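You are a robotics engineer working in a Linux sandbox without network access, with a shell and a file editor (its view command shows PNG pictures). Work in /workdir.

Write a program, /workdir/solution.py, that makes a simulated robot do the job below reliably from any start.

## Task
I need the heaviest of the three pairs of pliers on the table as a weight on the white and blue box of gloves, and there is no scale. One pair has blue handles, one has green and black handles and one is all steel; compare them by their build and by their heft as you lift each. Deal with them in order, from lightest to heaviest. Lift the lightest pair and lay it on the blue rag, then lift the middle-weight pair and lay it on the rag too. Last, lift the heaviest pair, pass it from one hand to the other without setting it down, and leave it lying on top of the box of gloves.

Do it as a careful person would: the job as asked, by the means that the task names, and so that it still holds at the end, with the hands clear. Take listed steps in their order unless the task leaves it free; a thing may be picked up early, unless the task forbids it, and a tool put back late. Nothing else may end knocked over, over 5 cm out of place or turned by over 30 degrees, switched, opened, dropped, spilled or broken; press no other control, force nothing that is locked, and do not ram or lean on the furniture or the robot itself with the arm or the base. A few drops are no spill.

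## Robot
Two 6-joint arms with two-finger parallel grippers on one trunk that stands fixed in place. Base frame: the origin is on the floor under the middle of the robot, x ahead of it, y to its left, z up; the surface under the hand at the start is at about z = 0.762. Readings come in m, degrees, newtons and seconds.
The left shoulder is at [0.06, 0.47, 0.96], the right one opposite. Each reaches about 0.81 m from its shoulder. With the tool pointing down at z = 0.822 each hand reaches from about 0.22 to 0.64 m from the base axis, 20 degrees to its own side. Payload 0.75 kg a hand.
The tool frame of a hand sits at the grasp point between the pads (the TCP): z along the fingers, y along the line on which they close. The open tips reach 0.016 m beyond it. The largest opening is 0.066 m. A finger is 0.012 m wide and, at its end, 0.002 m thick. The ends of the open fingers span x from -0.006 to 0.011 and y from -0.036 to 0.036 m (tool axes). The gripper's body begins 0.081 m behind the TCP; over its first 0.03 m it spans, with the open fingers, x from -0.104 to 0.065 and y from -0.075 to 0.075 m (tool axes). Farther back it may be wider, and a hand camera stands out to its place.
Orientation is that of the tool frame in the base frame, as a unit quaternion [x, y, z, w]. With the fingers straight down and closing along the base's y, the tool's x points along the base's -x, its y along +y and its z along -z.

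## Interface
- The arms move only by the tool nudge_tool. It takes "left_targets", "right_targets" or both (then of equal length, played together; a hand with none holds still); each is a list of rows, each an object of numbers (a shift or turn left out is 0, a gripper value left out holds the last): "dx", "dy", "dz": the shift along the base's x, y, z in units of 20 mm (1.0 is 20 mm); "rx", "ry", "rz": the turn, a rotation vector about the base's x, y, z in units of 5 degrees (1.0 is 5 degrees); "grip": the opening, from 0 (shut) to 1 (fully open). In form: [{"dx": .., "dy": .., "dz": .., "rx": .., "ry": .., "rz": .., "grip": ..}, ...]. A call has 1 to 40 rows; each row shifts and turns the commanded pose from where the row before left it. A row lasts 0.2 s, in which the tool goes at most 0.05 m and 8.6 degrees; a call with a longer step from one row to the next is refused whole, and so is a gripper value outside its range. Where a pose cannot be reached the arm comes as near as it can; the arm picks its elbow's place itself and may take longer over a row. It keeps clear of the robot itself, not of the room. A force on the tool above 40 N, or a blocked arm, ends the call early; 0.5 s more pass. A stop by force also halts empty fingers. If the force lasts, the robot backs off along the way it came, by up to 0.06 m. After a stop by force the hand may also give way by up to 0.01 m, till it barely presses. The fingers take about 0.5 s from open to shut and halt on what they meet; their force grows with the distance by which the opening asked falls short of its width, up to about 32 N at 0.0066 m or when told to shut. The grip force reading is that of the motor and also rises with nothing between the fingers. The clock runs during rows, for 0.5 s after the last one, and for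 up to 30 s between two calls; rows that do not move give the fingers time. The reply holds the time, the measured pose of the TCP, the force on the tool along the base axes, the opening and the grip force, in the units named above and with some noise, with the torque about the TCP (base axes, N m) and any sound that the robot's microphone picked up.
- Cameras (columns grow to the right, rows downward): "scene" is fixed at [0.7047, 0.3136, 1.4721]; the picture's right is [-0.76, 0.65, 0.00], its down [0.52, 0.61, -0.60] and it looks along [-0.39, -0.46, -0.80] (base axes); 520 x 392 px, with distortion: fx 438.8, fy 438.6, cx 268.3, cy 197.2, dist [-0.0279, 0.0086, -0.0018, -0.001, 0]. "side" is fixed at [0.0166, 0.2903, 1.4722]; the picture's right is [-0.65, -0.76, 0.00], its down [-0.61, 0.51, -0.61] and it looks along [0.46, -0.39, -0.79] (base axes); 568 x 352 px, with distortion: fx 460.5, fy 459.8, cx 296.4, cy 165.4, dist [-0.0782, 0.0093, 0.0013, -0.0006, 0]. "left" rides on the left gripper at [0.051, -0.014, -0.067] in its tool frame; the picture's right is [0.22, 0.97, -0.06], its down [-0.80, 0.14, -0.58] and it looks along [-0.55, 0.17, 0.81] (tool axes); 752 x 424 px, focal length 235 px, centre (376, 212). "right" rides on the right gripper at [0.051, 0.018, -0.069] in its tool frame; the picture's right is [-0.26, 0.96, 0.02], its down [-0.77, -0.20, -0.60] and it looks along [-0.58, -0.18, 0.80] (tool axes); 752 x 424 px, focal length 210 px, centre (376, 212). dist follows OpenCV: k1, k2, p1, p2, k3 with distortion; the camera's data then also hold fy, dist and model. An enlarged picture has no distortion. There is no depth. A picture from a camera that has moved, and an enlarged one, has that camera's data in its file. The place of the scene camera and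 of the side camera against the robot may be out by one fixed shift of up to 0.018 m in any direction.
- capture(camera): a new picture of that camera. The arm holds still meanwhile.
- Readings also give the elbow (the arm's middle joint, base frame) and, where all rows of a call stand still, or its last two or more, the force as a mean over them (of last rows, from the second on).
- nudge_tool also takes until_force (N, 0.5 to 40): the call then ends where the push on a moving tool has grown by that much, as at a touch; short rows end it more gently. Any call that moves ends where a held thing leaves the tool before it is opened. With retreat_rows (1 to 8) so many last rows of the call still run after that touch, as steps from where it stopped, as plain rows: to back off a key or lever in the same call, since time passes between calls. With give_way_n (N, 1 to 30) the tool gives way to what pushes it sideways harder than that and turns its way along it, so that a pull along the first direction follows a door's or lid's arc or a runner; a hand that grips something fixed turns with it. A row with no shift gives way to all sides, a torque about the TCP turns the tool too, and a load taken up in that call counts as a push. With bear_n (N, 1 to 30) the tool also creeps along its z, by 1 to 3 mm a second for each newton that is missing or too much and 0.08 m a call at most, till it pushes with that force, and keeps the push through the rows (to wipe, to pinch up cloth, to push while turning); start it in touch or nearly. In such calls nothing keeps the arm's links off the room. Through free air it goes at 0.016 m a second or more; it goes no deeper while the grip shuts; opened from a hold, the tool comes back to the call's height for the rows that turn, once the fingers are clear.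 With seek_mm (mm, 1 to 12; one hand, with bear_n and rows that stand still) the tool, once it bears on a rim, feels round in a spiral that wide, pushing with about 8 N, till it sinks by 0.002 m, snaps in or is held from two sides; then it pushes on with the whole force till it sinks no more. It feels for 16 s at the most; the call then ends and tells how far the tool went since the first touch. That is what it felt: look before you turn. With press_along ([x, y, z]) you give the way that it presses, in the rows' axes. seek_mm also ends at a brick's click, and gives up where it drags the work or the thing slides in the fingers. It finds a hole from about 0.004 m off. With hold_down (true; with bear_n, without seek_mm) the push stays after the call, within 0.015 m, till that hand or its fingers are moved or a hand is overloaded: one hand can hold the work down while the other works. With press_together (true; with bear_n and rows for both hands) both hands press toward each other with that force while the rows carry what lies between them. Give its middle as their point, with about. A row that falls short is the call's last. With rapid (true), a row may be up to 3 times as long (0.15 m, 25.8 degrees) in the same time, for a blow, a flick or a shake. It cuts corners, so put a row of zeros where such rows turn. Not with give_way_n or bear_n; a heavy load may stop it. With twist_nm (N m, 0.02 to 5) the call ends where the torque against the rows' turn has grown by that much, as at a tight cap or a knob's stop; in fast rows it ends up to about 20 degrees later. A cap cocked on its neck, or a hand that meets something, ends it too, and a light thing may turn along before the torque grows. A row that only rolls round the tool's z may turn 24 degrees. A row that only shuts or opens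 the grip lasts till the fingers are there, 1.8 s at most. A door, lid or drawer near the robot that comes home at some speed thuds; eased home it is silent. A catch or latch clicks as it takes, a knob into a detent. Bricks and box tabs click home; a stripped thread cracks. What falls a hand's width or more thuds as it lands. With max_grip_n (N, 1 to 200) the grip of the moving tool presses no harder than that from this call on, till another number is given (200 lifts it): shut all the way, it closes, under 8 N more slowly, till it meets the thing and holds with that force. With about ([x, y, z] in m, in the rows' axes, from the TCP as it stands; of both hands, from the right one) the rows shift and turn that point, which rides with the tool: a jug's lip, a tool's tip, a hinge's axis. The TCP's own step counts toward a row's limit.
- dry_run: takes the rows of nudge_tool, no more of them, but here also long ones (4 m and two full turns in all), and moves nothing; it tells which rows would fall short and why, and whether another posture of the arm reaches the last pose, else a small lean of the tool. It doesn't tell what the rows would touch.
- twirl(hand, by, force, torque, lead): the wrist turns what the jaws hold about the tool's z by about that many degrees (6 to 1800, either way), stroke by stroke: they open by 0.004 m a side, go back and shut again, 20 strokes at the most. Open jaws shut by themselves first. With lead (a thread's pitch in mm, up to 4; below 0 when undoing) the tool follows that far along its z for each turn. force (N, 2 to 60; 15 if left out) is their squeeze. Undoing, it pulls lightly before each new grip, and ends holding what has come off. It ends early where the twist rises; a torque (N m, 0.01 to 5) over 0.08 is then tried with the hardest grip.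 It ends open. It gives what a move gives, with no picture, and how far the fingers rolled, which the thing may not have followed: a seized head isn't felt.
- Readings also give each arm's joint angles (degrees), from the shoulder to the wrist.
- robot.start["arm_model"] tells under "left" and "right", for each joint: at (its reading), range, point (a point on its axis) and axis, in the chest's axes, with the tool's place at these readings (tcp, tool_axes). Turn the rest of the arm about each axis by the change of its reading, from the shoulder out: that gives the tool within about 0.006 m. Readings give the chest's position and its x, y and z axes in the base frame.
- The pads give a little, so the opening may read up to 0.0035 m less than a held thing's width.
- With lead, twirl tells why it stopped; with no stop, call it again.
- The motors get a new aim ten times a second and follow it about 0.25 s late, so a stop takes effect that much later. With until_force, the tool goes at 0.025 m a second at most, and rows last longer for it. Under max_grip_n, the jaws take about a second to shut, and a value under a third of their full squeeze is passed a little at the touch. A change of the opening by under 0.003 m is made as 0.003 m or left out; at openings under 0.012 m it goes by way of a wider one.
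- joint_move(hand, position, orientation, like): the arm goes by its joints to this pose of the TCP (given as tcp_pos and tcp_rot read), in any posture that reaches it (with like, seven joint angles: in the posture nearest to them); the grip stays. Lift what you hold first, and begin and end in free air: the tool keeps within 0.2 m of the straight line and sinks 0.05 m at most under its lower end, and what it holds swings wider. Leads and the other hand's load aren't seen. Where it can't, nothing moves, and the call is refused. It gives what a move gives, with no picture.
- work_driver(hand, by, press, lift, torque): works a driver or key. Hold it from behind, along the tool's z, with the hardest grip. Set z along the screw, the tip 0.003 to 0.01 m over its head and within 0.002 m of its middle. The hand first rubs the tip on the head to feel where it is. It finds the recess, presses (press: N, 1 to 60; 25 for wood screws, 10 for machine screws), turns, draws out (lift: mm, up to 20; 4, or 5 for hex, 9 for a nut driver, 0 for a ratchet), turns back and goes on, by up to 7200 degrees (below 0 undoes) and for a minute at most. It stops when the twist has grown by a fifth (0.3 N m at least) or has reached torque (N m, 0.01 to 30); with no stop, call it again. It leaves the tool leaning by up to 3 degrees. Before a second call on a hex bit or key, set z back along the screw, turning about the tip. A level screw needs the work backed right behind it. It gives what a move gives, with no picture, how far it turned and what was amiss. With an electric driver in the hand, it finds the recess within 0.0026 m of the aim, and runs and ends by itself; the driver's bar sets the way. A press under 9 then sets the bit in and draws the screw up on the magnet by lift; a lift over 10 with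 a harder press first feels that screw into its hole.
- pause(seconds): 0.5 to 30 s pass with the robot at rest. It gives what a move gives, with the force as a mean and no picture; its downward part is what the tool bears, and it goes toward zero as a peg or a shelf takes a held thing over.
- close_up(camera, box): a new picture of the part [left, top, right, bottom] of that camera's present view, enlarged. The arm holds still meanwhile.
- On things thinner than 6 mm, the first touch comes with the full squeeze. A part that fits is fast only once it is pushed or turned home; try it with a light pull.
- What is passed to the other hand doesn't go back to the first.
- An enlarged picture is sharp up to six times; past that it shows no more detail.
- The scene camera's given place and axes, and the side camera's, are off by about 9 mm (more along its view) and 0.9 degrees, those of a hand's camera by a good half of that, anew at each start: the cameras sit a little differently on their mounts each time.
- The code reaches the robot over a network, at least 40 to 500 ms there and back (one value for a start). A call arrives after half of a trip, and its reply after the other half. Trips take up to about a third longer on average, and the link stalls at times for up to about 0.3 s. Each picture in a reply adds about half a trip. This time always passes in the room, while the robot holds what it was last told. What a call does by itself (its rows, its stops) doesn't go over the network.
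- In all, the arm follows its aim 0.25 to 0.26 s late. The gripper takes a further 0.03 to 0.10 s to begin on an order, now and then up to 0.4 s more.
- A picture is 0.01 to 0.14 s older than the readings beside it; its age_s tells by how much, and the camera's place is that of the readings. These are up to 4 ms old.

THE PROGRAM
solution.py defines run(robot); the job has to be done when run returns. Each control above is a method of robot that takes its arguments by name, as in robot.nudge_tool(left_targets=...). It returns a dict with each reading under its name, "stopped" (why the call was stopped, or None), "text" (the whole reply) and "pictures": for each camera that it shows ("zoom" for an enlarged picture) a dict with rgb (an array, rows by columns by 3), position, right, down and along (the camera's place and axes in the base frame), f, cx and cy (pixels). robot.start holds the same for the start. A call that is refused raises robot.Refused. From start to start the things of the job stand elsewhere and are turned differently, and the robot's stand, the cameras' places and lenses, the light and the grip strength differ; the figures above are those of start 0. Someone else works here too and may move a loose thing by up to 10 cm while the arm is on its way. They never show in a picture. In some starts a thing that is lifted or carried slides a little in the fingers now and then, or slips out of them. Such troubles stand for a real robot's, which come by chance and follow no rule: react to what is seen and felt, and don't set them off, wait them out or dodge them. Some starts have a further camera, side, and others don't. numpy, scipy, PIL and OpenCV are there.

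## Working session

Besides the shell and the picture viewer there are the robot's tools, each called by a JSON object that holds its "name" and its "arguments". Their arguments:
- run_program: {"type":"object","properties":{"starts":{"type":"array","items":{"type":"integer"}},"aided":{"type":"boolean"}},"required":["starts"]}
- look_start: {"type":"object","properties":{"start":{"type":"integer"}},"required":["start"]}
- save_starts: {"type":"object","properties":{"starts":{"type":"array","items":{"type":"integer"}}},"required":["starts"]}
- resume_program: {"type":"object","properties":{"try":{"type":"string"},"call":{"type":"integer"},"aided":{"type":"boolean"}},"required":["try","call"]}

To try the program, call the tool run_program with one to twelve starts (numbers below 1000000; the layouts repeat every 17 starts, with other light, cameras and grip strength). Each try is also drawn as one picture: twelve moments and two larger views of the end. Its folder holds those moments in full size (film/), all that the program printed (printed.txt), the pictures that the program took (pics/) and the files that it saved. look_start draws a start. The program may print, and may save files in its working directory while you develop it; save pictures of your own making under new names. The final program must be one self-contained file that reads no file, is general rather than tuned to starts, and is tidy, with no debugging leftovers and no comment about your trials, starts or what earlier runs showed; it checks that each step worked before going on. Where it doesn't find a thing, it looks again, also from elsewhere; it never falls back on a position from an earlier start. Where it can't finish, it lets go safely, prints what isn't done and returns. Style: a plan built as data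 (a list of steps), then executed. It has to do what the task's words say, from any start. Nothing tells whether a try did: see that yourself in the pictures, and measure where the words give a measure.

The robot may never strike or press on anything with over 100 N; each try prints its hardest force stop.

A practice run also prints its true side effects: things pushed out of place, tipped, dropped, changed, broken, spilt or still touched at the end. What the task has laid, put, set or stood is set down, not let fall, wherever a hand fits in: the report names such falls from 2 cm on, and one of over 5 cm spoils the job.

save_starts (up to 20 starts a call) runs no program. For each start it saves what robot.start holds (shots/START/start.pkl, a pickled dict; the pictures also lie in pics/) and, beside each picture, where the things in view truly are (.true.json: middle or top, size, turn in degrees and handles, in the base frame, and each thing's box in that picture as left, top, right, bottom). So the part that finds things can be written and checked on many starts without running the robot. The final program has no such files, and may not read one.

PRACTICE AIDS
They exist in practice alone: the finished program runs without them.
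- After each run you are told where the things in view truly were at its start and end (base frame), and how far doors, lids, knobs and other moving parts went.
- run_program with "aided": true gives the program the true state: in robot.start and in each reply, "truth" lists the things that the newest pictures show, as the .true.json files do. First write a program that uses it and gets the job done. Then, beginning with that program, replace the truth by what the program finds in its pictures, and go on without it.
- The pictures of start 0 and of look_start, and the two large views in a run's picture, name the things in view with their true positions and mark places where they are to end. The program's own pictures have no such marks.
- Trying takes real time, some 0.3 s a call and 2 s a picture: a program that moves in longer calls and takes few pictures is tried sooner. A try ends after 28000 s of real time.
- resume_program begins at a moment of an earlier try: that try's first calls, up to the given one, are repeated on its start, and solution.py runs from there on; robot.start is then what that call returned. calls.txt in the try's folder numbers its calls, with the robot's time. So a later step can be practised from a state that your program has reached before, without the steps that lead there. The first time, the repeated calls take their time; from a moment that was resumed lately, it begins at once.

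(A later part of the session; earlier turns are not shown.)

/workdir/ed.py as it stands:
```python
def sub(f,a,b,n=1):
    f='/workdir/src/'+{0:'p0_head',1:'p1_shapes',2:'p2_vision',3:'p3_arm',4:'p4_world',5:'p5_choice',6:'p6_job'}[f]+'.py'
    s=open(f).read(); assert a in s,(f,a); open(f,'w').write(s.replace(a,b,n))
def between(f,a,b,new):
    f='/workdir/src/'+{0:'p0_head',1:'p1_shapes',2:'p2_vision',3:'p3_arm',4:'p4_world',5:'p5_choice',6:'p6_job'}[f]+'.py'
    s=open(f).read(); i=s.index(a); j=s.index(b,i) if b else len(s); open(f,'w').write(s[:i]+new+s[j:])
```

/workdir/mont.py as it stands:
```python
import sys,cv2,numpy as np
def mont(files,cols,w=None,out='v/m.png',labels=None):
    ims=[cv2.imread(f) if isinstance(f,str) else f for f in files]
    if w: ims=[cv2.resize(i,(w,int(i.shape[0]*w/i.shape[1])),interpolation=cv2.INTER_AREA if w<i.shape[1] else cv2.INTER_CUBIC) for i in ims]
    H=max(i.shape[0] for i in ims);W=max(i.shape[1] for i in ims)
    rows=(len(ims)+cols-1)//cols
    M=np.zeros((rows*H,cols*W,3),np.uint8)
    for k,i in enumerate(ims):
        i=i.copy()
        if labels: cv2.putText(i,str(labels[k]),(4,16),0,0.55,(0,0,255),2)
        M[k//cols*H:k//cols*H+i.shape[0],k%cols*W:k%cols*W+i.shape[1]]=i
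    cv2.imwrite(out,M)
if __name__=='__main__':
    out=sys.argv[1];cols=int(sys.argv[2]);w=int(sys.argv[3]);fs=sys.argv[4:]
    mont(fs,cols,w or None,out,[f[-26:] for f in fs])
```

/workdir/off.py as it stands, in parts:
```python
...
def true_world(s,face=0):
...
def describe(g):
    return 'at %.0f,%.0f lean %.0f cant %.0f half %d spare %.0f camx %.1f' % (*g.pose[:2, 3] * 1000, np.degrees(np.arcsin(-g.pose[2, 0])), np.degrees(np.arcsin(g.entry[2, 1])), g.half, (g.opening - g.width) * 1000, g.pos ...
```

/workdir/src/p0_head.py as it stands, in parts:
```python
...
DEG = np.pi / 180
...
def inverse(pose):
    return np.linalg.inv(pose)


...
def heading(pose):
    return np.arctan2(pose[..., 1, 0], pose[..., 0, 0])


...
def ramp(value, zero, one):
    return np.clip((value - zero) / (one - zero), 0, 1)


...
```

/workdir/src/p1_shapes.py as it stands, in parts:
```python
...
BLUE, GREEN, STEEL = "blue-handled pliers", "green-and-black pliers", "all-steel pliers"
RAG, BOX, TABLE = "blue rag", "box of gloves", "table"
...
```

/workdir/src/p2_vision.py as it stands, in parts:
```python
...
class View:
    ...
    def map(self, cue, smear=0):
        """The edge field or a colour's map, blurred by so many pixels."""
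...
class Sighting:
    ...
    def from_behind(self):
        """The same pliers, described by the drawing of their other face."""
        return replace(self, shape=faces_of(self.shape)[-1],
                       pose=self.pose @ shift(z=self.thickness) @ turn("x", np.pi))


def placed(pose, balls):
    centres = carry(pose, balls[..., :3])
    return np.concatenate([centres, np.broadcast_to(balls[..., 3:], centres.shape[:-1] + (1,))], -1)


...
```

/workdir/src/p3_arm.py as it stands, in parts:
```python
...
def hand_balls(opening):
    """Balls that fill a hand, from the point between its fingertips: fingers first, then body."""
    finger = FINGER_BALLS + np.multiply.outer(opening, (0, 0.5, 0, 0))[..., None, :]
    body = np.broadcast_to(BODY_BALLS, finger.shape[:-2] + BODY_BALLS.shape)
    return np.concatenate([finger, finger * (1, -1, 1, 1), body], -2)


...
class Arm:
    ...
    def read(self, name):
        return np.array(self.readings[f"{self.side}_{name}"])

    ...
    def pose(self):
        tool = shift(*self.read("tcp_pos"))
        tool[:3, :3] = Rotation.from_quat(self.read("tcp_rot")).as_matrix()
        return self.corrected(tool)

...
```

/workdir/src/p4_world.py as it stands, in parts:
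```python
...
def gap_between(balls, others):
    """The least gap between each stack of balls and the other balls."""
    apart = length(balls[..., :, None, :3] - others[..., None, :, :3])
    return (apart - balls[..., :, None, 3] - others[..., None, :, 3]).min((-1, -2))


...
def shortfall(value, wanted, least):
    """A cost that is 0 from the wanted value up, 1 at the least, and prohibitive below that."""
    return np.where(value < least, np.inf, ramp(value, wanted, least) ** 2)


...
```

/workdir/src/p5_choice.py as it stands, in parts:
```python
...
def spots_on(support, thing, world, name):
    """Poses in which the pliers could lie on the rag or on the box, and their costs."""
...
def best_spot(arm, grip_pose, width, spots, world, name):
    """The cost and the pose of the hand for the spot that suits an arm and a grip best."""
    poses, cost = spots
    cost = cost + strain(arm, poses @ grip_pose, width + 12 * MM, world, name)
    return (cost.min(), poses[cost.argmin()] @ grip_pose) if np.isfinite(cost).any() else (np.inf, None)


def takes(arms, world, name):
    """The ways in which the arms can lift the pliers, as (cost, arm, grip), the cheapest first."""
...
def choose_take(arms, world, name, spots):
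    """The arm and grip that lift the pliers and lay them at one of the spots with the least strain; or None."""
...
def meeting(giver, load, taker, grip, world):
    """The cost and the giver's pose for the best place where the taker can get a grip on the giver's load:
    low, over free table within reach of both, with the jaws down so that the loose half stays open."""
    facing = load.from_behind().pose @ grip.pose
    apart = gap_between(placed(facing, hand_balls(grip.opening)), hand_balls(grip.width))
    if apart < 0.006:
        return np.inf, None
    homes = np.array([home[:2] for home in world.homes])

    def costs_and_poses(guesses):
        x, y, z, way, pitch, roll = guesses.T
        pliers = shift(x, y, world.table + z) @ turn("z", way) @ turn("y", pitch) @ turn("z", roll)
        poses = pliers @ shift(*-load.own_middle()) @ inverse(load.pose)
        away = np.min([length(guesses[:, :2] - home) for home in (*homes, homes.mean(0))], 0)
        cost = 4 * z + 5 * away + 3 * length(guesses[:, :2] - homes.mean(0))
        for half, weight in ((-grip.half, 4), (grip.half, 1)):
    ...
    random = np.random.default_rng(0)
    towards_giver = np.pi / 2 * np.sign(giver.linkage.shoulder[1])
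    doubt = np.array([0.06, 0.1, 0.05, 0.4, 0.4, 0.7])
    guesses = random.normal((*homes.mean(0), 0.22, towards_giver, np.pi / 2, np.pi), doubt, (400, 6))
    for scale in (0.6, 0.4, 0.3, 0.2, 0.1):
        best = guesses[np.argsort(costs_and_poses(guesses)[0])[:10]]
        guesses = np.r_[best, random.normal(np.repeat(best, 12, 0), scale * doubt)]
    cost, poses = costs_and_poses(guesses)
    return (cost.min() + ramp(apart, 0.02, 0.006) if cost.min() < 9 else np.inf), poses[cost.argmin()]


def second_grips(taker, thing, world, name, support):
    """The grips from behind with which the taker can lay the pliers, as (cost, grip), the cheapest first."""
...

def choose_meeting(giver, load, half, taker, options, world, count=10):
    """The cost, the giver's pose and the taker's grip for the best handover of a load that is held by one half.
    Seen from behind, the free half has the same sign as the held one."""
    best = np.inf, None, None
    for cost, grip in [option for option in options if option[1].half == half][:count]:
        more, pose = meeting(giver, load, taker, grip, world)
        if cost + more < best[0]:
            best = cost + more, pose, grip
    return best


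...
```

```bash
cd /workdir && cat src/p6_job.py; cat build.sh dev_tail.py ed.py off.py t7.py
```

```text
# ---------------------------------------------------------------- the steps

SEARCH_OFFSETS = [(0, 0), (0.17, 0), (-0.08, -0.2), (-0.08, 0.2), (0.14, -0.27), (0.14, 0.27)]


class Job:
    """The robot with what it knows. The steps of the plan can be repeated after a mishap: each one first
    makes up for what is no longer so, such as pliers that have slipped out of the hand."""

    def __init__(self, robot):
        readings, pictures = dict(robot.start), robot.start["pictures"]
        self.arms = [Arm(robot, side, readings) for side in ("left", "right")]
        self.cameras = [FixedCamera(robot, name) for name in ("scene", "side") if name in pictures]
        self.windows = {arm: arm.view(pictures[arm.side], shift()) for arm in self.arms}
        self.world = World(table=0.762)
        self.overviews = {}
        self.lookouts = []
        self.order = []
        self.hefts = {}
        self.carried = None
        self.taker = None

    def other(self, arm):
        return self.arms[1 - self.arms.index(arm)]

    @property
    def holder(self):
        return next((arm for arm in self.arms if arm.load), None)

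    def go(self, arm, goal, floor=0.045):
        arm.follow(route(arm, goal, self.world, self.other(arm), floor))
        arm.settle(goal)

    def park(self, arm):
        rest = shift(0.3, 0.95 * arm.linkage.shoulder[1], self.world.table + 0.27) @ DOWN
        if length(step_between(arm.pose, rest)[:3]) > 0.04:
            self.go(arm, rest, floor=0.13)

    # ---- finding things

    def look_from_above(self, arm, spot, heights, floor):
        """Takes a hand to a new place from which it sees a spot; tells whether there is one."""
        pose, cost = viewpoint(arm, self.windows[arm], spot, 0.14, heights, self.world, self.lookouts[-6:])
        print('   viewpoint', arm.side, cost)  # DEV
        if cost < 9:
            self.park(self.other(arm))
            self.go(arm, pose, floor)
            self.lookouts.append(pose[:3, 3])
        return cost < 9

    def looks(self, spot):
        """Ever new views around a spot, with their centres: by the fixed cameras, then by the hands."""
        for offset in SEARCH_OFFSETS:
            centre = np.r_[spot[:2] + offset, self.world.table]
            yield from ((view, centre) for camera in self.cameras if (view := camera.view_of(centre, 0.2)))
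            for arm in sorted(self.arms, key=lambda arm: length(arm.linkage.shoulder - centre)):
                if self.look_from_above(arm, centre, (0.27,) if not self.order else (0.2, 0.27), floor=0.15):
                    if not arm.load:
                        arm.grip(FULL_OPENING)
                    yield arm.view(), centre

    def locate(self, *names):
        """Looks for those of the things that are missing, until all of them are found."""
        world = self.world
        while wanted := [name for name in names if name in world.missing]:
            for view, centre in self.looks(world.missing[wanted[0]]):
                for name in list(world.missing):
                    seen = world.find(name, view, centre)
                    if seen:
                        world.note(name, seen)
                if wanted[0] not in world.missing:
                    break
            else:
                raise Trouble(f"found no {wanted[0]}")

    def glimpse_rag(self):
        """About where the rag lies."""
        table = self.world.table
        spots = [rough_rag(camera.whole_view(), table) for camera in self.cameras]
        spots += [rough_rag(arm.view(), table) for arm in self.arms]
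        more = (rough_rag(view, table) for view, _ in self.looks(np.array([0.42, 0, table])))
        spots = [spot for spot in spots if spot] or list(islice(filter(None, more), 1))
        if not spots:
            raise Trouble(f"found no {RAG}")
        return min(np.array(spots), key=lambda spot: length(spots - spot).sum())

    def calibrate(self, arm, spot):
        """Finds the errors of an arm's readings from three views of the rag."""
        world = self.world
        arm.error[:] = 0
        self.look_from_above(arm, spot, (0.27,), floor=0.2)
        pose, shots = arm.pose, [(arm.picture(), arm.angles_for(arm.pose))]
        inward = unit((arm.linkage.shoulder - pose[:3, 3]) * (1, 1, 0))
        for aside in (0.06, -0.06):
            self.go(arm, shift(*(0.045 * inward + aside * np.cross(UP, inward))) @ pose, floor=0.2)
            shots.append((arm.picture(), arm.angles_for(arm.pose)))

        def views():
            return [arm.view(picture, arm.pose_for(angles)) for picture, angles in shots]

        arm.find_fingers([picture for picture, _ in shots])
        arm.error[3:], level = true_lean(views(), spot[2])
        seen = find_on_plane(RAG, views(), (*spot[:2], level - SHAPES[RAG][0].level), 0.15)
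        if not seen or abs(level - spot[2]) > 0.05 or length(arm.error[3:]) > 11 * DEG:
            arm.error[:] = 0
            raise Trouble(f"the {arm.side} hand got no good views of the {RAG}")
        known = world.things.setdefault(RAG, seen)
        world.table = known.pose[2, 3]
        arm.error[:3] = known.pose[:3, 3] - seen.pose[:3, 3]
        if length(arm.error[:2]) > 0.035:
            arm.error[:2] = 0
            world.note(RAG, seen.moved(shift(*arm.error[:3])))
        self.overviews[arm] = views()
        print('calibrated', arm.side, arm.error / np.repeat([MM, DEG], 3), world.table)  # DEV

    def survey(self):
        """Calibrates the arms and the cameras on the rag and finds all things."""
        world, spot = self.world, self.glimpse_rag()
        for arm in self.arms:
            if arm not in self.overviews:
                self.calibrate(arm, spot)
                self.lookouts.clear()
        for arm in self.arms:
            self.park(arm)
        self.cameras.sort(key=lambda camera: not camera.align(RAG, world.things[RAG]))
        overviews = [*self.overviews.values(), *([camera.whole_view()] for camera in self.cameras)]
        rag_foot = world.missing[BOX] = world.things[RAG].pose[:3, 3]
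        box = surest([seen for views in overviews if (seen := find_on_plane(BOX, views, rag_foot, 0.5))], 0.7)
        if box:
            world.note(BOX, box)
        self.locate(BOX)
        centre = (rag_foot + world.things[BOX].pose[:3, 3]) / 2
        world.find_bystanders(sum(overviews, []), centre)
        world.missing.update(dict.fromkeys(PLIERS, centre))
        self.locate(*PLIERS)
        world.homes = [world.things[name].middle for name in PLIERS]

    def rank(self):
        """Orders the pliers by their build, from the least bulk to the most."""
        self.order = sorted(PLIERS, key=lambda name: (self.world.things[name].balls()[:, 3] ** 3).sum())
        print("From lightest to heaviest by build:", ", ".join(self.order))

    # ---- handling things

    def close_in(self, arm, thing, aim, tip=0.0):
        """Brings a hand to just short of a pose in a thing's frame, by sight. Returns the thing as last seen."""
        self.go(arm, thing.pose @ aim @ shift(z=-HOVER))
        for _ in range(4):
            view = arm.view()
            seen = find_near(thing, view, tip)
            note_look(view, thing, seen, arm)  # DEV
            thing = seen
            if not thing:
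                break
            goal = thing.pose @ aim @ shift(z=-0.032)
            if length(step_between(arm.pose, goal)[:3]) < 0.012 or arm.leeway(thing.pose @ aim) < -6 * DEG:
                break
            arm.engaged = True
            arm.settle(goal, within=4 * MM, pace=0.6)
        return thing

    def approach(self, arm, name, aim):
        """Closes in on a thing that lies on the table. Returns the aim in the base frame."""
        world = self.world
        planned = world.things[name].pose @ aim
        seen = self.close_in(arm, world.things[name], aim)
        if not seen:
            world.doubt(name)
            raise Trouble(f"the {name} no longer showed in the same place")
        world.note(name, seen)
        goal = seen.pose @ aim
        if arm.leeway(goal) < -6 * DEG or length(step_between(planned, goal)[:2]) > 0.04:
            raise Trouble(f"the {name} lay too far from the expected place")
        return goal

    def clasp(self, arm, thing, grip):
        """Shuts the fingers and checks that the pliers are between them."""
        arm.grip(0)
        print('   clasp', arm.opening, round(grip.width, 4), arm.read('gripper_force'))  # DEV
        if not 0.65 * grip.width - 1 * MM < arm.opening < grip.width + 7 * MM:
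            self.world.failed_grips.append(grip.entry)
            raise Trouble(f"the fingers shut to {arm.opening / MM:.0f} mm instead of {grip.width / MM:.0f} mm")
        arm.load, arm.hold = replace(thing, pose=inverse(grip.pose), hinge=thing.hinge * abs(grip.half)), grip

    def pick(self, arm, name, grip):
        """Takes pliers up and feels their heft."""
        world = self.world
        self.park(self.other(arm))
        arm.grip(FULL_OPENING)
        hover = world.things[name].pose @ grip.entry @ shift(z=-HOVER)
        self.go(arm, hover)
        empty = None if name in self.hefts else arm.heft()
        goal = self.approach(arm, name, grip.entry)
        thing = world.things[name]
        world.doubt(name)
        arm.grip(grip.opening)
        if not arm.feel_down(goal, thing.thickness + 4 * MM):
            world.failed_grips.append(grip.entry)
            raise Trouble(f"the fingers did not meet the table beside the {name}")
        self.clasp(arm, thing, grip)
        self.carried = name
        del world.things[name], world.missing[name]
        arm.glide(shift(z=0.02) @ arm.pose @ shift(z=-0.01), pace=0.4)
        arm.back_off(0.02)
        arm.settle(hover, pace=0.5)
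        world.failed_grips.clear()
        if empty is not None:
            self.hefts[name] = arm.heft() - empty
            print(f"Heft of the {name}: about {self.hefts[name]:.1f} N.")

    def review_load(self, arm):
        """Sees how the pliers sit in the fingers now."""
        view, load = arm.view(with_load=True), arm.load.moved(arm.pose)
        seen = find_in_hand(load, view, arm.pose)
        note_look(view, load, seen, arm)  # DEV
        if seen:
            arm.load = seen.moved(inverse(arm.pose))

    def place_for(self, arm, spots):
        """The pose in which a hand leaves its load at the best of the spots."""
        pose = best_spot(arm, arm.hold.pose, arm.hold.width, spots, self.world, self.carried)[1]
        if pose is None:
            raise Trouble(f"the {arm.side} hand reaches no place for the {self.carried}")
        return pose

    def release(self, arm, goal):
        """Lowers the pliers until they rest, lets go and backs off."""
        if not arm.feel_down(goal, 14 * MM):
            self.world.doubt(RAG, BOX)
            raise Trouble(f"the {self.carried} met no support at the expected height")
        self.world.note(self.carried, replace(arm.load, pose=arm.pose @ inverse(arm.hold.pose)))
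        arm.load = None
        arm.grip(arm.opening + 12 * MM)
        arm.back_off(HOVER)
        arm.grip(FULL_OPENING)

    def confirm(self, arm, *names):
        """Sees where things near a hand really lie."""
        view = arm.view()
        for name in names:
            seen = find_near(self.world.things[name], view)
            note_look(view, self.world.things[name], seen, arm)  # DEV
            if not seen:
                self.world.doubt(*names)
                break
            self.world.note(name, seen)
        self.locate(*names)

    def bare_table(self):
        centre = self.world.things[RAG].pose
        for arm in self.arms:
            self.park(arm)
        views = [camera.whole_view() for camera in self.cameras]
        views += [arm.view() for arm in self.arms if self.look_from_above(arm, centre[:3, 3] + (0.1, 0, 0), (0.3,), 0.15)]
        return BareTable(views, centre)

    def set_down(self, arm, spots):
        """Lays the load on the bare table."""
        goal = self.place_for(arm, spots)
        self.park(self.other(arm))
        self.go(arm, goal @ shift(z=-HOVER))
        arm.engaged = True
        self.release(arm, goal)

    def bring_within_reach(self, name, arms):
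        """Shifts pliers to a place on the table from which one of the arms can take them."""
        world = self.world
        spots = spots_on_table(self.bare_table(), world.things[name], world, name, arms)
        choice = choose_take(self.arms, world, name, spots) if arms else None
        if not choice:
            raise Trouble(f"no hand can take the {name} where they are to go")
        print(f"Shifting the {name} on the table, to where the next hand can reach them.")
        self.pick(choice[0], name, choice[1])
        self.set_down(choice[0], spots)
        self.confirm(choice[0], name)

    def lift(self, rank, support):
        """Lifts pliers with a hand that can lay them on the support."""
        name, world = self.order[rank], self.world
        arms = [self.taker] if self.taker and rank == HEAVIEST else self.arms
        for last_chance in (len(arms) == 1, True):
            if self.holder:
                return
            self.locate(name, support)
            choice = choose_take(arms, world, name, spots_on(support, world.things[name], world, name))
            if choice:
                return self.pick(choice[0], name, choice[1])
            if last_chance:
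                raise Trouble(f"no hand can take the {name} to the {support}")
            self.bring_within_reach(name, [min(arms, key=lambda arm: length(arm.linkage.shoulder - world.things[support].middle))])

    def lift_to_pass(self, rank, support):
        """Lifts pliers with a hand whose partner can take them over and lay them on the support."""
        name = self.order[rank]
        for last_chance in (False, True):
            if self.holder:
                return
            self.locate(name, support)
            choice, givers = choose_take_to_pass(self.arms, self.world, name, support)
            if choice:
                return self.pick(choice[0], name, choice[1])
            if last_chance:
                raise Trouble(f"no hand can take the {name} so as to pass them on")
            self.bring_within_reach(name, givers)

    def hand_over(self, rank, support):
        """One hand holds the pliers up by a handle; the other takes the other handle from behind."""
        if self.taker:
            return
        self.lift_to_pass(rank, support)
        name, world, giver = self.order[rank], self.world, self.holder
        taker = self.other(giver)
        self.review_load(giver)
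        giver.load.hinge = 0.0
        options = second_grips(taker, giver.load, world, name, support)
        cost, pose, grip = choose_meeting(giver, giver.load, giver.hold.half, taker, options, world)
        if cost == np.inf:
            self.set_down(giver, spots_on_table(self.bare_table(), giver.load, world, name, self.arms))
            raise Trouble("the hands could not meet with this grip")
        print('   meeting', round(cost, 2), pose[:3, 3], pose[:3, 2], describe(grip))  # DEV
        self.park(taker)
        self.go(giver, pose)
        self.review_load(giver)
        taker.grip(FULL_OPENING)
        seen = self.close_in(taker, giver.load.from_behind().moved(giver.pose), grip.pose, tip=4 * DEG)
        if not seen or taker.leeway(seen.pose @ grip.pose) < -6 * DEG:
            world.failed_grips.append(grip.entry)
            raise Trouble(f"the {taker.side} hand did not see the {name} within its reach")
        taker.grip(grip.opening)
        taker.settle(seen.pose @ grip.pose @ shift(z=-0.027), within=3 * MM, tries=6, pace=0.3)
        taker.settle(seen.pose @ grip.pose, within=2.5 * MM, tries=4, pace=0.3)
        self.clasp(taker, seen, grip)
        self.taker, giver.load, giver.engaged, taker.engaged = taker, None, True, False
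        giver.grip(giver.opening + 14 * MM)
        giver.back_off(HOVER)

    def lay(self, rank, support):
        """Lays the pliers on the support and sees that they stay there."""
        self.lift(rank, support)
        name, world, arm = self.order[rank], self.world, self.holder
        self.locate(support)
        pose = self.place_for(arm, spots_on(support, arm.load, world, name))
        self.park(self.other(arm))
        self.go(arm, pose @ shift(z=-HOVER))
        self.review_load(arm)
        self.release(arm, self.approach(arm, support, inverse(world.things[support].pose) @ pose))
        self.confirm(arm, name, support)
        if not world.rests_on(name, support):
            raise Trouble(f"the {name} did not come to lie on the {support}")

    def finish(self, *supports):
        """Takes the hands away and checks that each pair still lies on its support."""
        for arm in self.arms:
            self.park(arm)
        self.world.doubt(*self.order, *supports)
        self.locate(*self.order, *supports)
        for rank, support in enumerate(supports):
            if not self.world.rests_on(self.order[rank], support):
                self.lay(rank, support)
                raise Trouble(f"the {self.order[rank]} had to be laid on the {support} again")

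    def recover(self):
        """After a mishap: sees what the hands still hold, and draws back those that are close to something."""
        for arm in self.arms:
            with suppress(Trouble):
                arm.send([{}])
            if arm.lost_at is not None:
                self.world.doubt(*PLIERS)
                self.world.missing[self.carried], arm.lost_at = arm.lost_at, None
        for arm in self.arms:
            if arm.engaged:
                if not arm.load:
                    arm.grip(arm.opening + 14 * MM)
                arm.back_off(0.06)

    def give_up(self):
        """Lays down what a hand still holds and takes the hands clear, as far as that can be done."""
        with suppress(Trouble):
            self.recover()
        with suppress(Trouble):
            if arm := self.holder:
                self.set_down(arm, spots_on_table(self.bare_table(), arm.load, self.world, self.carried, [arm]))
        for arm in self.arms:
            with suppress(Trouble):
                self.park(arm)


LIGHTEST, MIDDLE, HEAVIEST = range(3)
ATTEMPTS = 6
PLAN = [
    ("find the things", Job.survey),
    ("compare the pliers by their build", Job.rank),
    ("lift the lightest pliers", Job.lift, LIGHTEST, RAG),
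    ("lay the lightest pliers on the rag", Job.lay, LIGHTEST, RAG),
    ("lift the middle-weight pliers", Job.lift, MIDDLE, RAG),
    ("lay the middle-weight pliers on the rag", Job.lay, MIDDLE, RAG),
    ("lift the heaviest pliers", Job.lift_to_pass, HEAVIEST, BOX),
    ("pass the heaviest pliers to the other hand", Job.hand_over, HEAVIEST, BOX),
    ("lay the heaviest pliers on the box of gloves", Job.lay, HEAVIEST, BOX),
    ("take the hands clear and check the result", Job.finish, RAG, RAG, BOX),
]


def run(robot):
    job = Job(robot)
    for number, (text, action, *arguments) in enumerate(PLAN):
        for attempt in range(ATTEMPTS):
            try:
                if attempt:
                    job.recover()
                action(job, *arguments)
                print(f"Done: {text}.")
                break
            except Trouble as trouble:
                print(f"While trying to {text}: {trouble}.")
        else:
            job.give_up()
            print("Not done:", "; ".join(step[0] for step in PLAN[number:]) + ".")
            return
#!/bin/bash
cd /workdir
if [ "$1" = final ]; then cat src/p*.py | grep -v '# DEV$' > solution.py; else cat src/p*.py dev_tail.py > solution.py; fi
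python3 -c "import runpy; runpy.run_path('solution.py')" && wc -l solution.py


def describe(g):
    return 'at %.0f,%.0f lean %.0f cant %.0f half %d spare %.0f camx %.1f' % (*g.pose[:2, 3] * 1000, np.degrees(np.arcsin(-g.pose[2, 0])), np.degrees(np.arcsin(g.entry[2, 1])), g.half, (g.opening - g.width) * 1000, g.pose[0, 0])
LOOKS = []
def note_look(view, like, seen, arm):
    def pack(s):
        return s and (next((n, v.index(s.shape)) for n, v in SHAPES.items() if s.shape in v), s.pose, s.size, s.hinge, s.match, s.shown)
    LOOKS.append((len(CALLS) - 1, view.pose, np.packbits(view.clear > 0), pack(like), pack(seen), arm.pose))
    print('   look', pack(like)[0], seen and (np.round(np.r_[carry(inverse(like.pose), seen.middle[None])[0] - like.own_middle(), step_between(shift(), inverse(like.pose) @ seen.pose)[3:]] / np.repeat([MM, DEG], 3), 1), 'hinge %.0f m %.2f sh %.2f' % (seen.hinge / DEG, seen.match, seen.shown)))

_run = run
def run(robot):
    import pickle, time
    np.set_printoptions(precision=4, suppress=True, linewidth=200)
    log = []
    class Spy:
        start = robot.start
        Refused = robot.Refused
        def __getattr__(self, name):
            def call(**kw):
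                try:
                    reply = getattr(robot, name)(**kw)
                except robot.Refused as e:
                    log.append((name, kw, str(e))); raise
                log.append((name, kw, reply))
                return reply
            return call
    globals()['CALLS'] = log
    out = open('dev.txt', 'w')
    import builtins
    globals()['print'] = lambda *a, **k: builtins.print(f'[{len(log)}]', *a, file=out, flush=True)
    t0 = time.time()
    try:
        _run(Spy())
    finally:
        print('real s', round(time.time() - t0), 'cpu', round(time.process_time()))
        pickle.dump(LOOKS, open('looks.pkl', 'wb'))
        pickle.dump((robot.start, log), open('log.pkl', 'wb'))
def sub(f,a,b,n=1):
    f='/workdir/src/'+{0:'p0_head',1:'p1_shapes',2:'p2_vision',3:'p3_arm',4:'p4_world',5:'p5_choice',6:'p6_job'}[f]+'.py'
    s=open(f).read(); assert a in s,(f,a); open(f,'w').write(s.replace(a,b,n))
def between(f,a,b,new):
    f='/workdir/src/'+{0:'p0_head',1:'p1_shapes',2:'p2_vision',3:'p3_arm',4:'p4_world',5:'p5_choice',6:'p6_job'}[f]+'.py'
    s=open(f).read(); i=s.index(a); j=s.index(b,i) if b else len(s); open(f,'w').write(s[:i]+new+s[j:])
import glob
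exec(''.join(open(f).read() for f in sorted(glob.glob('/workdir/src/p*.py'))))
import pickle,os,time,types,json,sys
from mont import mont
np.set_printoptions(precision=2,suppress=True,linewidth=220)
TN={BLUE:'small blue pliers',GREEN:'green handled pliers',STEEL:'multitool pliers',BOX:'box of nitrile gloves',RAG:'blue rag'}
HN={BLUE:'small blue pliers handle',GREEN:'green handled pliers handle',STEEL:'multitool handle'}
def truth_of(st,log,upto=None):
    T={t['name']:t for t in st.get('truth',[])}
    for n,k,r in log[:upto]:
        if isinstance(r,dict):
            for t in r.get('truth',[]) or []: T[t['name']]=t
    return T
def true_xy(T,name):
    if name in HN:
        return np.array(T[HN[name]]['pivot']) if HN[name] in T else None
    return np.array(T[TN[name]]['centre'])
def shots_of(st,log):
    rd=dict(st);out=[]
    for i,(n,k,r) in enumerate(log):
        if n=='capture': out.append((i,k['camera'],r['pictures'][k['camera']],dict(rd)))
        elif isinstance(r,dict) and 'left_tcp_pos' in r: rd.update(r)
    return out
def draw(view,sightings,scale=1,crop=None,pad=30):
    im=np.clip(view.image[...,::-1]*220,0,255).astype(np.uint8)
    im=cv2.resize(im,None,fx=scale,fy=scale,interpolation=cv2.INTER_CUBIC)
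    al=[]
    for s in sightings:
        e=np.array([base_cue(c)=='edge' and c!='foot' for c in s.shape.cues])
        P=carry(s.pose,swung(s.shape.points,s.shape.halves,s.hinge)*s.size)[e]
        u,v=view.project(P);u=(u+.5)*scale-.5;v=(v+.5)*scale-.5
        al.append(np.c_[u,v])
        for a,b in zip(u,v):
            if abs(a)<1e4 and abs(b)<1e4: cv2.circle(im,(int(round(a)),int(round(b))),1 if scale>1 else 0,(0,0,255),-1)
    if crop and al:
        al=np.concatenate(al);c=(al.max(0)+al.min(0))/2;h=int((al.max(0)-al.min(0)).max()/2+pad)
        h=min(h,900)
        im=cv2.resize(cv2.getRectSubPix(im,(2*h,2*h),tuple(map(float,c))),(crop,crop),interpolation=cv2.INTER_AREA)
    return im
def true_world(s,face=0):
    T={t['name']:t for k in (s,s+17) for f in glob.glob(f'/workdir/shots/{k}/pics/*.true.json') for t in json.load(open(f))['things']}
    for f in glob.glob('/workdir/v/c*.pkl'):
        if int(os.path.basename(f)[1:-4])%17==s: T={**pickle.load(open(f,'rb'))[1],**T}
    st=pickle.load(open(f'/workdir/shots/{s}/start.pkl','rb'));rd=dict(st)
    arms=[Arm(types.SimpleNamespace(start=st),k,rd) for k in('left','right')]
    w=World(T[TN[BOX]]['foot_top_z'][0]);z=w.table
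    b=T[TN[BOX]];w.things[BOX]=Sighting(SHAPES[BOX][0],shift(*b['centre'][:2],z)@turn('z',b['yaw']*DEG))
    r=T[TN[RAG]];d=np.subtract(r['corners'][1],r['corners'][0]);w.things[RAG]=Sighting(SHAPES[RAG][0],shift(*r['centre'][:2],z)@turn('z',np.arctan2(d[1],d[0])))
    for n in PLIERS:
        t=T[TN[n]];yaw=(t['yaw']+5*(n==STEEL))*DEG
        p=T[HN[n]]['pivot'] if HN[n] in T else carry(shift(*t['centre'])@turn('z',yaw),np.array([(-.02,-.02,0) if n==STEEL else (-.02,.004,0)]))[0]
        w.things[n]=Sighting(SHAPES[n][face if n==STEEL else 0],shift(*p[:2],z)@turn('z',yaw));w.homes.append(w.things[n].middle)
    for k,n in enumerate(('cleaner spray','jar lid')):
        if n in T: w.bystanders+=[replace(p,pose=shift(*T[n]['centre'][:2],z)@turn('z',(T[n]['yaw']+180)*DEG)@shift(-.008*(k==0))@p.pose) for p in (SPRAY_BOTTLE,JAR)[k].solids]
    return w,arms,T
def describe(g):
    return 'at %.0f,%.0f lean %.0f cant %.0f half %d spare %.0f camx %.1f' % (*g.pose[:2, 3] * 1000, np.degrees(np.arcsin(-g.pose[2, 0])), np.degrees(np.arcsin(g.entry[2, 1])), g.half, (g.opening - g.width) * 1000, g.pose[0, 0])
exec(open('off.py').read())
_p=print
for s in range(17):
    w,arms,T=true_world(s);t=time.time();o=[]
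    print=lambda *a,**k:o.append(' '.join(map(str,a[2:])))
    for n in (BLUE,GREEN):
        sp=spots_on(RAG,w.things[n],w,n);a,g=choose_take(arms,w,n,sp);c,h=best_spot(a,g.pose,g.width,sp,w,n)
        w.things[n].pose=h@inverse(g.pose)
    t1=time.time();b,gv=choose_take_to_pass(arms,w,STEEL,BOX);m=''
    if b:
        tk=arms[1-arms.index(b[0])];load=replace(w.things[STEEL],pose=inverse(b[1].pose))
        c,p,g=choose_meeting(b[0],load,b[1].half,tk,second_grips(tk,load,w,STEEL,BOX),w);m=(round(float(c),1),p[:3,3],describe(g))
    _p(s,[x.split()[0] for x in o[:2]],o[2],m,'%.1f %.1f'%(t1-t,time.time()-t1))
```

```bash
cd /workdir; cat > t12.py <<'E'
exec(open('off.py').read())
for s in (2,4,13,16,14):
    w,arms,T=true_world(s)
    thing=w.things[STEEL]
    print('layout',s, thing.middle, heading(thing.pose)/DEG, w.things[BOX].middle)
    for giver,taker in (arms,arms[::-1]):
        sec=second_grips(taker,thing,w,STEEL,BOX)
        fi=takes([giver],w,STEEL)
        print(' giver',giver.side,len(fi),len(sec))
        if not sec: continue
        for half in (1,-1):
            for c,_,g in [o for o in fi if o[2].half==half][:3]:
                load=replace(thing,pose=inverse(g.pose))
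                print('   ',round(c,2),describe(g))
                for c2,g2 in [o for o in sec if o[1].half==half][:6]:
                    facing=load.from_behind().pose@g2.pose
                    print('        ',round(c2,2),describe(g2),round(1000*gap_between(placed(facing,hand_balls(g2.opening)),hand_balls(g.width)),1))
E
python3 t12.py | head -120
```

```text
layout 2 [0.54 0.11 0.77] 29.000000000000004 [ 0.46 -0.11  0.83]
 giver left 480 114
    0.67 at 20,20 lean 0 cant 0 half 1 spare 24 camx 0.7
         0.24 at 22,22 lean 0 cant 0 half 1 spare 20 camx 0.8 5.1
         0.24 at 22,22 lean 0 cant 0 half 1 spare 20 camx -0.8 5.1
         0.29 at 20,21 lean -12 cant 0 half 1 spare 20 camx -0.8 4.5
         0.35 at 24,24 lean -12 cant 0 half 1 spare 20 camx 0.8 2.6
         0.42 at 19,20 lean -22 cant 0 half 1 spare 20 camx -0.7 4.6
         0.42 at 25,25 lean -22 cant 0 half 1 spare 20 camx 0.7 0.3
    0.74 at 20,20 lean 0 cant 10 half 1 spare 24 camx 0.7
         0.24 at 22,22 lean 0 cant 0 half 1 spare 20 camx 0.8 5.1
         0.24 at 22,22 lean 0 cant 0 half 1 spare 20 camx -0.8 5.1
         0.29 at 20,21 lean -12 cant 0 half 1 spare 20 camx -0.8 4.5
         0.35 at 24,24 lean -12 cant 0 half 1 spare 20 camx 0.8 2.6
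         0.42 at 19,20 lean -22 cant 0 half 1 spare 20 camx -0.7 4.6
         0.42 at 25,25 lean -22 cant 0 half 1 spare 20 camx 0.7 0.3
    0.86 at 21,21 lean -12 cant 10 half 1 spare 24 camx 0.7
         0.24 at 22,22 lean 0 cant 0 half 1 spare 20 camx 0.8 4.8
         0.24 at 22,22 lean 0 cant 0 half 1 spare 20 camx -0.8 4.8
         0.29 at 20,21 lean -12 cant 0 half 1 spare 20 camx -0.8 4.0
         0.35 at 24,24 lean -12 cant 0 half 1 spare 20 camx 0.8 3.0
         0.42 at 19,20 lean -22 cant 0 half 1 spare 20 camx -0.7 3.9
         0.42 at 25,25 lean -22 cant 0 half 1 spare 20 camx 0.7 0.7
    0.22 at 24,-24 lean -22 cant 0 half -1 spare 24 camx 0.7
         0.2 at 18,-18 lean -12 cant 0 half -1 spare 20 camx -0.7 2.9
         0.2 at 22,-22 lean -12 cant 0 half -1 spare 20 camx 0.7 2.9
         0.24 at 20,-20 lean 0 cant 0 half -1 spare 20 camx -0.7 3.9
         0.24 at 20,-20 lean 0 cant 0 half -1 spare 20 camx 0.7 3.9
         0.35 at 17,-17 lean -22 cant 0 half -1 spare 20 camx -0.7 2.6
         0.35 at 23,-23 lean -22 cant 0 half -1 spare 20 camx 0.7 0.8
    0.4 at 24,-24 lean -30 cant 0 half -1 spare 24 camx 0.7
         0.2 at 18,-18 lean -12 cant 0 half -1 spare 20 camx -0.7 3.0
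         0.2 at 22,-22 lean -12 cant 0 half -1 spare 20 camx 0.7 3.1
         0.24 at 20,-20 lean 0 cant 0 half -1 spare 20 camx -0.7 4.3
         0.24 at 20,-20 lean 0 cant 0 half -1 spare 20 camx 0.7 4.3
         0.35 at 17,-17 lean -22 cant 0 half -1 spare 20 camx -0.7 2.4
         0.35 at 23,-23 lean -22 cant 0 half -1 spare 20 camx 0.7 0.7
    0.44 at 23,-23 lean -12 cant 0 half -1 spare 24 camx 0.8
         0.2 at 18,-18 lean -12 cant 0 half -1 spare 20 camx -0.7 3.2
         0.2 at 22,-22 lean -12 cant 0 half -1 spare 20 camx 0.7 2.5
         0.24 at 20,-20 lean 0 cant 0 half -1 spare 20 camx -0.7 3.9
         0.24 at 20,-20 lean 0 cant 0 half -1 spare 20 camx 0.7 3.9
         0.35 at 17,-17 lean -22 cant 0 half -1 spare 20 camx -0.7 3.2
         0.35 at 23,-23 lean -22 cant 0 half -1 spare 20 camx 0.7 0.4
 giver right 0 66
layout 4 [0.54 0.07 0.77] 7.0 [ 0.41 -0.18  0.83]
 giver left 386 114
    1.02 at 21,21 lean -12 cant 10 half 1 spare 24 camx 0.7
         0.2 at 20,21 lean -12 cant 0 half 1 spare 20 camx -0.8 4.0
         0.2 at 24,24 lean -12 cant 0 half 1 spare 20 camx 0.8 3.0
         0.24 at 22,22 lean 0 cant 0 half 1 spare 20 camx -0.8 4.8
         0.24 at 22,22 lean 0 cant 0 half 1 spare 20 camx 0.8 4.8
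         0.35 at 19,20 lean -22 cant 0 half 1 spare 20 camx -0.7 3.9
         0.35 at 25,25 lean -22 cant 0 half 1 spare 20 camx 0.7 0.7
    1.26 at 21,21 lean -12 cant 18 half 1 spare 24 camx 0.7
         0.2 at 20,21 lean -12 cant 0 half 1 spare 20 camx -0.8 4.0
         0.2 at 24,24 lean -12 cant 0 half 1 spare 20 camx 0.8 3.0
         0.24 at 22,22 lean 0 cant 0 half 1 spare 20 camx -0.8 4.8
         0.24 at 22,22 lean 0 cant 0 half 1 spare 20 camx 0.8 4.8
         0.35 at 19,20 lean -22 cant 0 half 1 spare 20 camx -0.7 3.9
         0.35 at 25,25 lean -22 cant 0 half 1 spare 20 camx 0.7 0.7
    1.39 at 22,22 lean -22 cant 10 half 1 spare 24 camx 0.7
         0.2 at 20,21 lean -12 cant 0 half 1 spare 20 camx -0.8 3.9
         0.2 at 24,24 lean -12 cant 0 half 1 spare 20 camx 0.8 3.3
         0.24 at 22,22 lean 0 cant 0 half 1 spare 20 camx -0.8 5.0
         0.24 at 22,22 lean 0 cant 0 half 1 spare 20 camx 0.8 5.0
         0.35 at 19,20 lean -22 cant 0 half 1 spare 20 camx -0.7 3.6
         0.35 at 25,25 lean -22 cant 0 half 1 spare 20 camx 0.7 1.1
    0.48 at 24,-24 lean -30 cant 0 half -1 spare 24 camx 0.7
         0.2 at 18,-18 lean -12 cant 0 half -1 spare 20 camx -0.7 3.0
         0.2 at 22,-22 lean -12 cant 0 half -1 spare 20 camx 0.7 3.1
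         0.24 at 20,-20 lean 0 cant 0 half -1 spare 20 camx -0.7 4.3
         0.24 at 20,-20 lean 0 cant 0 half -1 spare 20 camx 0.7 4.3
         0.35 at 23,-23 lean -22 cant 0 half -1 spare 20 camx 0.7 0.7
         0.4 at 17,-17 lean -22 cant 0 half -1 spare 20 camx -0.7 2.4
    0.74 at 24,-24 lean -22 cant 0 half -1 spare 24 camx 0.7
         0.2 at 18,-18 lean -12 cant 0 half -1 spare 20 camx -0.7 2.9
         0.2 at 22,-22 lean -12 cant 0 half -1 spare 20 camx 0.7 2.9
         0.24 at 20,-20 lean 0 cant 0 half -1 spare 20 camx -0.7 3.9
         0.24 at 20,-20 lean 0 cant 0 half -1 spare 20 camx 0.7 3.9
         0.35 at 23,-23 lean -22 cant 0 half -1 spare 20 camx 0.7 0.8
         0.4 at 17,-17 lean -22 cant 0 half -1 spare 20 camx -0.7 2.6
    1.02 at 30,-29 lean -30 cant 0 half -1 spare 24 camx 0.7
         0.2 at 18,-18 lean -12 cant 0 half -1 spare 20 camx -0.7 1.8
         0.2 at 22,-22 lean -12 cant 0 half -1 spare 20 camx 0.7 3.6
         0.24 at 20,-20 lean 0 cant 0 half -1 spare 20 camx -0.7 2.8
         0.24 at 20,-20 lean 0 cant 0 half -1 spare 20 camx 0.7 2.8
         0.35 at 23,-23 lean -22 cant 0 half -1 spare 20 camx 0.7 4.2
         0.4 at 17,-17 lean -22 cant 0 half -1 spare 20 camx -0.7 1.4
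 giver right 0 50
layout 13 [0.61 0.29 0.77] 42.0 [0.53 0.03 0.83]
 giver left 568 94
    0.73 at 21,21 lean -12 cant 10 half 1 spare 24 camx 0.7
         0.71 at 25,25 lean -22 cant 0 half 1 spare 20 camx 0.7 0.7
         0.79 at 26,26 lean -30 cant 0 half 1 spare 20 camx 0.7 -0.9
         0.82 at 18,19 lean -30 cant 0 half 1 spare 20 camx -0.7 4.0
         0.85 at 19,20 lean -22 cant 0 half 1 spare 20 camx -0.7 3.9
         0.98 at 17,18 lean -37 cant 0 half 1 spare 20 camx -0.6 4.1
         1.23 at 24,24 lean -30 cant 0 half 1 spare 20 camx -0.7 10.0
    1.0 at 22,22 lean -22 cant 10 half 1 spare 24 camx 0.7
         0.71 at 25,25 lean -22 cant 0 half 1 spare 20 camx 0.7 1.1
         0.79 at 26,26 lean -30 cant 0 half 1 spare 20 camx 0.7 -0.7
         0.82 at 18,19 lean -30 cant 0 half 1 spare 20 camx -0.7 3.5
         0.85 at 19,20 lean -22 cant 0 half 1 spare 20 camx -0.7 3.6
         0.98 at 17,18 lean -37 cant 0 half 1 spare 20 camx -0.6 3.5
         1.23 at 24,24 lean -30 cant 0 half 1 spare 20 camx -0.7 9.9
    1.03 at 20,20 lean 0 cant 10 half 1 spare 24 camx 0.7
         0.71 at 25,25 lean -22 cant 0 half 1 spare 20 camx 0.7 0.3
         0.79 at 26,26 lean -30 cant 0 half 1 spare 20 camx 0.7 -1.3
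         0.82 at 18,19 lean -30 cant 0 half 1 spare 20 camx -0.7 4.8
         0.85 at 19,20 lean -22 cant 0 half 1 spare 20 camx -0.7 4.6
         0.98 at 17,18 lean -37 cant 0 half 1 spare 20 camx -0.6 5.0
         1.23 at 24,24 lean -30 cant 0 half 1 spare 20 camx -0.7 10.4
    0.16 at 24,-24 lean -22 cant 0 half -1 spare 24 camx 0.7
         0.83 at 17,-17 lean -22 cant 0 half -1 spare 20 camx -0.7 2.6
         0.88 at 23,-23 lean -22 cant 0 half -1 spare 20 camx 0.7 0.8
         0.88 at 16,-16 lean -30 cant 0 half -1 spare 20 camx -0.6 2.6
         1.08 at 24,-24 lean -30 cant 0 half -1 spare 20 camx 0.6 -1.1
         1.13 at 15,-16 lean -37 cant 0 half -1 spare 20 camx -0.6 2.6
         1.16 at 18,-18 lean -12 cant 0 half -1 spare 20 camx -0.7 2.9
```

```bash
cd /workdir && python3 - <<'E'
from ed import *
sub(5,'''    facing = load.from_behind().pose @ grip.pose
    apart = gap_between(placed(facing, hand_balls(grip.opening)), hand_balls(grip.width))
    if apart < 0.006:
        return np.inf, None
    homes''','''    facing = load.from_behind().pose @ grip.pose
    homes''')
sub(5,'''    return (cost.min() + ramp(apart, 0.02, 0.006) if cost.min() < 9 else np.inf), poses[cost.argmin()]''',
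'''    return (cost.min() if cost.min() < 9 else np.inf), poses[cost.argmin()]''')
between(5,'def choose_meeting',None,'''def partners(load, hold, options):
    """Those of the second grips that take the free half of a load and stay clear of the holding hand.
    Seen from behind, the free half has the same sign as the held one."""
    options = [(cost, grip) for cost, grip in options if grip.half == hold.half]
    poses = load.from_behind().pose @ np.reshape([grip.pose for _, grip in options], (-1, 4, 4))
    apart = gap_between(placed(poses, hand_balls([grip.opening for _, grip in options])), hand_balls(hold.width))
    found = [(cost + 2 * shortfall(gap, 0.018, 0.007), grip) for (cost, grip), gap in zip(options, apart)]
    return sorted((option for option in found if option[0] < np.inf), key=lambda option: option[0])


def choose_meeting(giver, taker, world, name, support):
    """The giver's pose and the taker's grip for the best handover of the giver's load; or None."""
    least, best = np.inf, None
    for cost, grip in partners(giver.load, giver.hold, second_grips(taker, giver.load, world, name, support))[:16]:
        more, pose = meeting(giver, giver.load, taker, grip, world)
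        if cost + more < least:
            least, best = cost + more, (pose, grip)
    print('   meeting', round(least, 2), best and (best[0][:3, 3], best[0][:3, 2], describe(best[1])))  # DEV
    return best


def choose_take_to_pass(arms, world, name, support):
    """The arm and grip that lift the pliers so that the other arm can take and lay them, or None;
    and the arms whose partner can reach the support."""
    thing = replace(world.things[name], hinge=0.0)
    pairs, givers = [], []
    for giver, taker in (arms, arms[::-1]):
        seconds = second_grips(taker, thing, world, name, support)
        if seconds:
            givers.append(giver)
            for cost, _, first in takes([giver], world, name)[:80]:
                load = replace(thing, pose=inverse(first.pose))
                pairs += [(cost + 1.3 * more, giver, first, load, taker, second)
                          for more, second in partners(load, first, seconds)[:3]]
    least, best = np.inf, None
    for number, (cost, giver, first, load, taker, second) in enumerate(sorted(pairs, key=lambda pair: pair[0])):
        if number > (30 if best else 120):
            break
        cost += meeting(giver, load, taker, second, world)[0]
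        if cost < least:
            least, best = cost, (giver, first)
    print('   take', name, round(least, 2), best and (best[0].side, describe(best[1])))  # DEV
    return best, givers
''')
E
cat > t7.py <<'E'
exec(open('off.py').read())
_p=print
for s in range(17):
    w,arms,T=true_world(s);t=time.time();o=[]
    print=lambda *a,**k:o.append(' '.join(map(str,a[1:])))
    for n in (BLUE,GREEN):
        sp=spots_on(RAG,w.things[n],w,n);a,g=choose_take(arms,w,n,sp);c,h=best_spot(a,g.pose,g.width,sp,w,n)
        w.things[n].pose=h@inverse(g.pose)
    t1=time.time();b,gv=choose_take_to_pass(arms,w,STEEL,BOX);m=''
    if b:
        tk=arms[1-arms.index(b[0])];b[0].load=replace(w.things[STEEL],pose=inverse(b[1].pose));b[0].hold=b[1]
        choose_meeting(b[0],tk,w,STEEL,BOX)
    _p(s,o[2][17:],o[3:],'%.1f %.1f'%(t1-t,time.time()-t1))
E
python3 t7.py
```

```text
0 2.51 ('left', 'at 18,18 lean -30 cant 0 half 1 spare 24 camx -0.6') ["1.79 (array([0.46, 0.03, 0.94]), array([ 0.15, -0.98,  0.12]), 'at 26,26 lean -12 cant 0 half 1 spare 20 camx -0.8')"] 0.7 12.4
1 3.54 ('left', 'at 19,-20 lean -37 cant 0 half -1 spare 24 camx -0.6') ["1.77 (array([ 0.39, -0.  ,  1.  ]), array([ 0.04, -0.84, -0.54]), 'at 24,-24 lean -12 cant 0 half -1 spare 20 camx -0.7')"] 0.6 10.0
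2 3.17 ('left', 'at 24,-24 lean -22 cant 0 half -1 spare 24 camx 0.7') ["2.56 (array([0.39, 0.04, 1.03]), array([-0.05, -0.97,  0.24]), 'at 26,-26 lean 0 cant 0 half -1 spare 20 camx -0.7')"] 0.8 12.5
3 3.45 ('left', 'at 23,24 lean -37 cant 0 half 1 spare 24 camx -0.6') ["1.62 (array([ 0.47, -0.  ,  0.93]), array([ 0.22, -0.97, -0.13]), 'at 19,20 lean -22 cant 0 half 1 spare 20 camx -0.7')"] 0.6 13.0
4 3.36 ('left', 'at 24,-24 lean -30 cant 0 half -1 spare 24 camx 0.7') ["2.49 (array([ 0.37, -0.  ,  1.01]), array([-0.16, -0.96,  0.23]), 'at 26,-26 lean 0 cant 0 half -1 spare 20 camx -0.7')"] 0.6 14.5
5 2.24 ('left', 'at 18,18 lean -22 cant 0 half 1 spare 24 camx -0.7') ["1.81 (array([0.36, 0.06, 0.95]), array([-0.12, -0.98,  0.18]), 'at 28,27 lean 0 cant 0 half 1 spare 20 camx -0.8')"] 0.6 15.6
6 2.59 ('left', 'at 20,-20 lean -30 cant 0 half -1 spare 24 camx -0.7') ["1.85 (array([ 0.44, -0.  ,  0.95]), array([-0.28, -0.9 , -0.33]), 'at 24,-24 lean -12 cant 0 half -1 spare 20 camx -0.7')"] 0.6 7.7
7 6.83 ('left', 'at 19,19 lean 12 cant 18 half 1 spare 24 camx 0.7') ["2.26 (array([0.44, 0.03, 0.97]), array([ 0.14, -0.99,  0.03]), 'at 28,27 lean 0 cant 0 half 1 spare 20 camx 0.8')"] 0.6 13.2
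8 4.23 ('left', 'at 23,24 lean -37 cant 0 half 1 spare 24 camx -0.6') ["1.59 (array([0.43, 0.06, 0.92]), array([ 0.12, -0.99,  0.02]), 'at 19,20 lean -22 cant 0 half 1 spare 20 camx -0.7')"] 0.6 15.7
9 2.91 ('left', 'at 17,18 lean -37 cant 0 half 1 spare 24 camx -0.6') ["1.83 (array([0.43, 0.04, 0.94]), array([ 0.22, -0.97,  0.07]), 'at 26,26 lean -12 cant 0 half 1 spare 20 camx -0.8')"] 0.6 11.6
10 inf None [] 0.6 6.2
11 3.04 ('left', 'at 24,24 lean -30 cant 0 half 1 spare 24 camx -0.6') ["1.61 (array([0.44, 0.01, 0.95]), array([ 0.04, -1.  , -0.03]), 'at 20,21 lean -12 cant 0 half 1 spare 20 camx -0.8')"] 0.5 14.2
12 5.27 ('left', 'at 18,18 lean -30 cant 18 half 1 spare 24 camx -0.6') ["1.93 (array([0.48, 0.01, 0.94]), array([ 0.24, -0.97, -0.  ]), 'at 26,26 lean -12 cant 0 half 1 spare 20 camx -0.8')"] 0.6 14.9
13 4.96 ('left', 'at 24,-24 lean -22 cant 0 half -1 spare 24 camx 0.7') ["4.21 (array([0.3 , 0.1 , 0.97]), array([-0.43, -0.9 , -0.02]), 'at 30,-30 lean -22 cant 0 half -1 spare 20 camx -0.7')"] 0.7 8.1
14 3.56 ('left', 'at 21,-21 lean -12 cant 10 half -1 spare 24 camx -0.8') ["2.03 (array([0.41, 0.01, 0.98]), array([-0.18, -0.93, -0.33]), 'at 24,-24 lean -12 cant 0 half -1 spare 20 camx -0.7')"] 0.6 14.6
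15 3.04 ('left', 'at 20,-20 lean -30 cant -10 half -1 spare 24 camx -0.7') ["1.72 (array([0.41, 0.03, 0.97]), array([ 0.07, -0.82, -0.57]), 'at 24,-24 lean -12 cant 0 half -1 spare 20 camx -0.7')"] 0.6 14.8
16 2.88 ('left', 'at 20,20 lean 0 cant 0 half 1 spare 24 camx -0.7') ["2.4 (array([0.36, 0.07, 0.96]), array([ 0.25, -0.94,  0.23]), 'at 28,27 lean 0 cant 0 half 1 spare 20 camx 0.8')"] 0.6 14.8
```

```bash
cd /workdir && ./build.sh
```

```text
1837 solution.py
```

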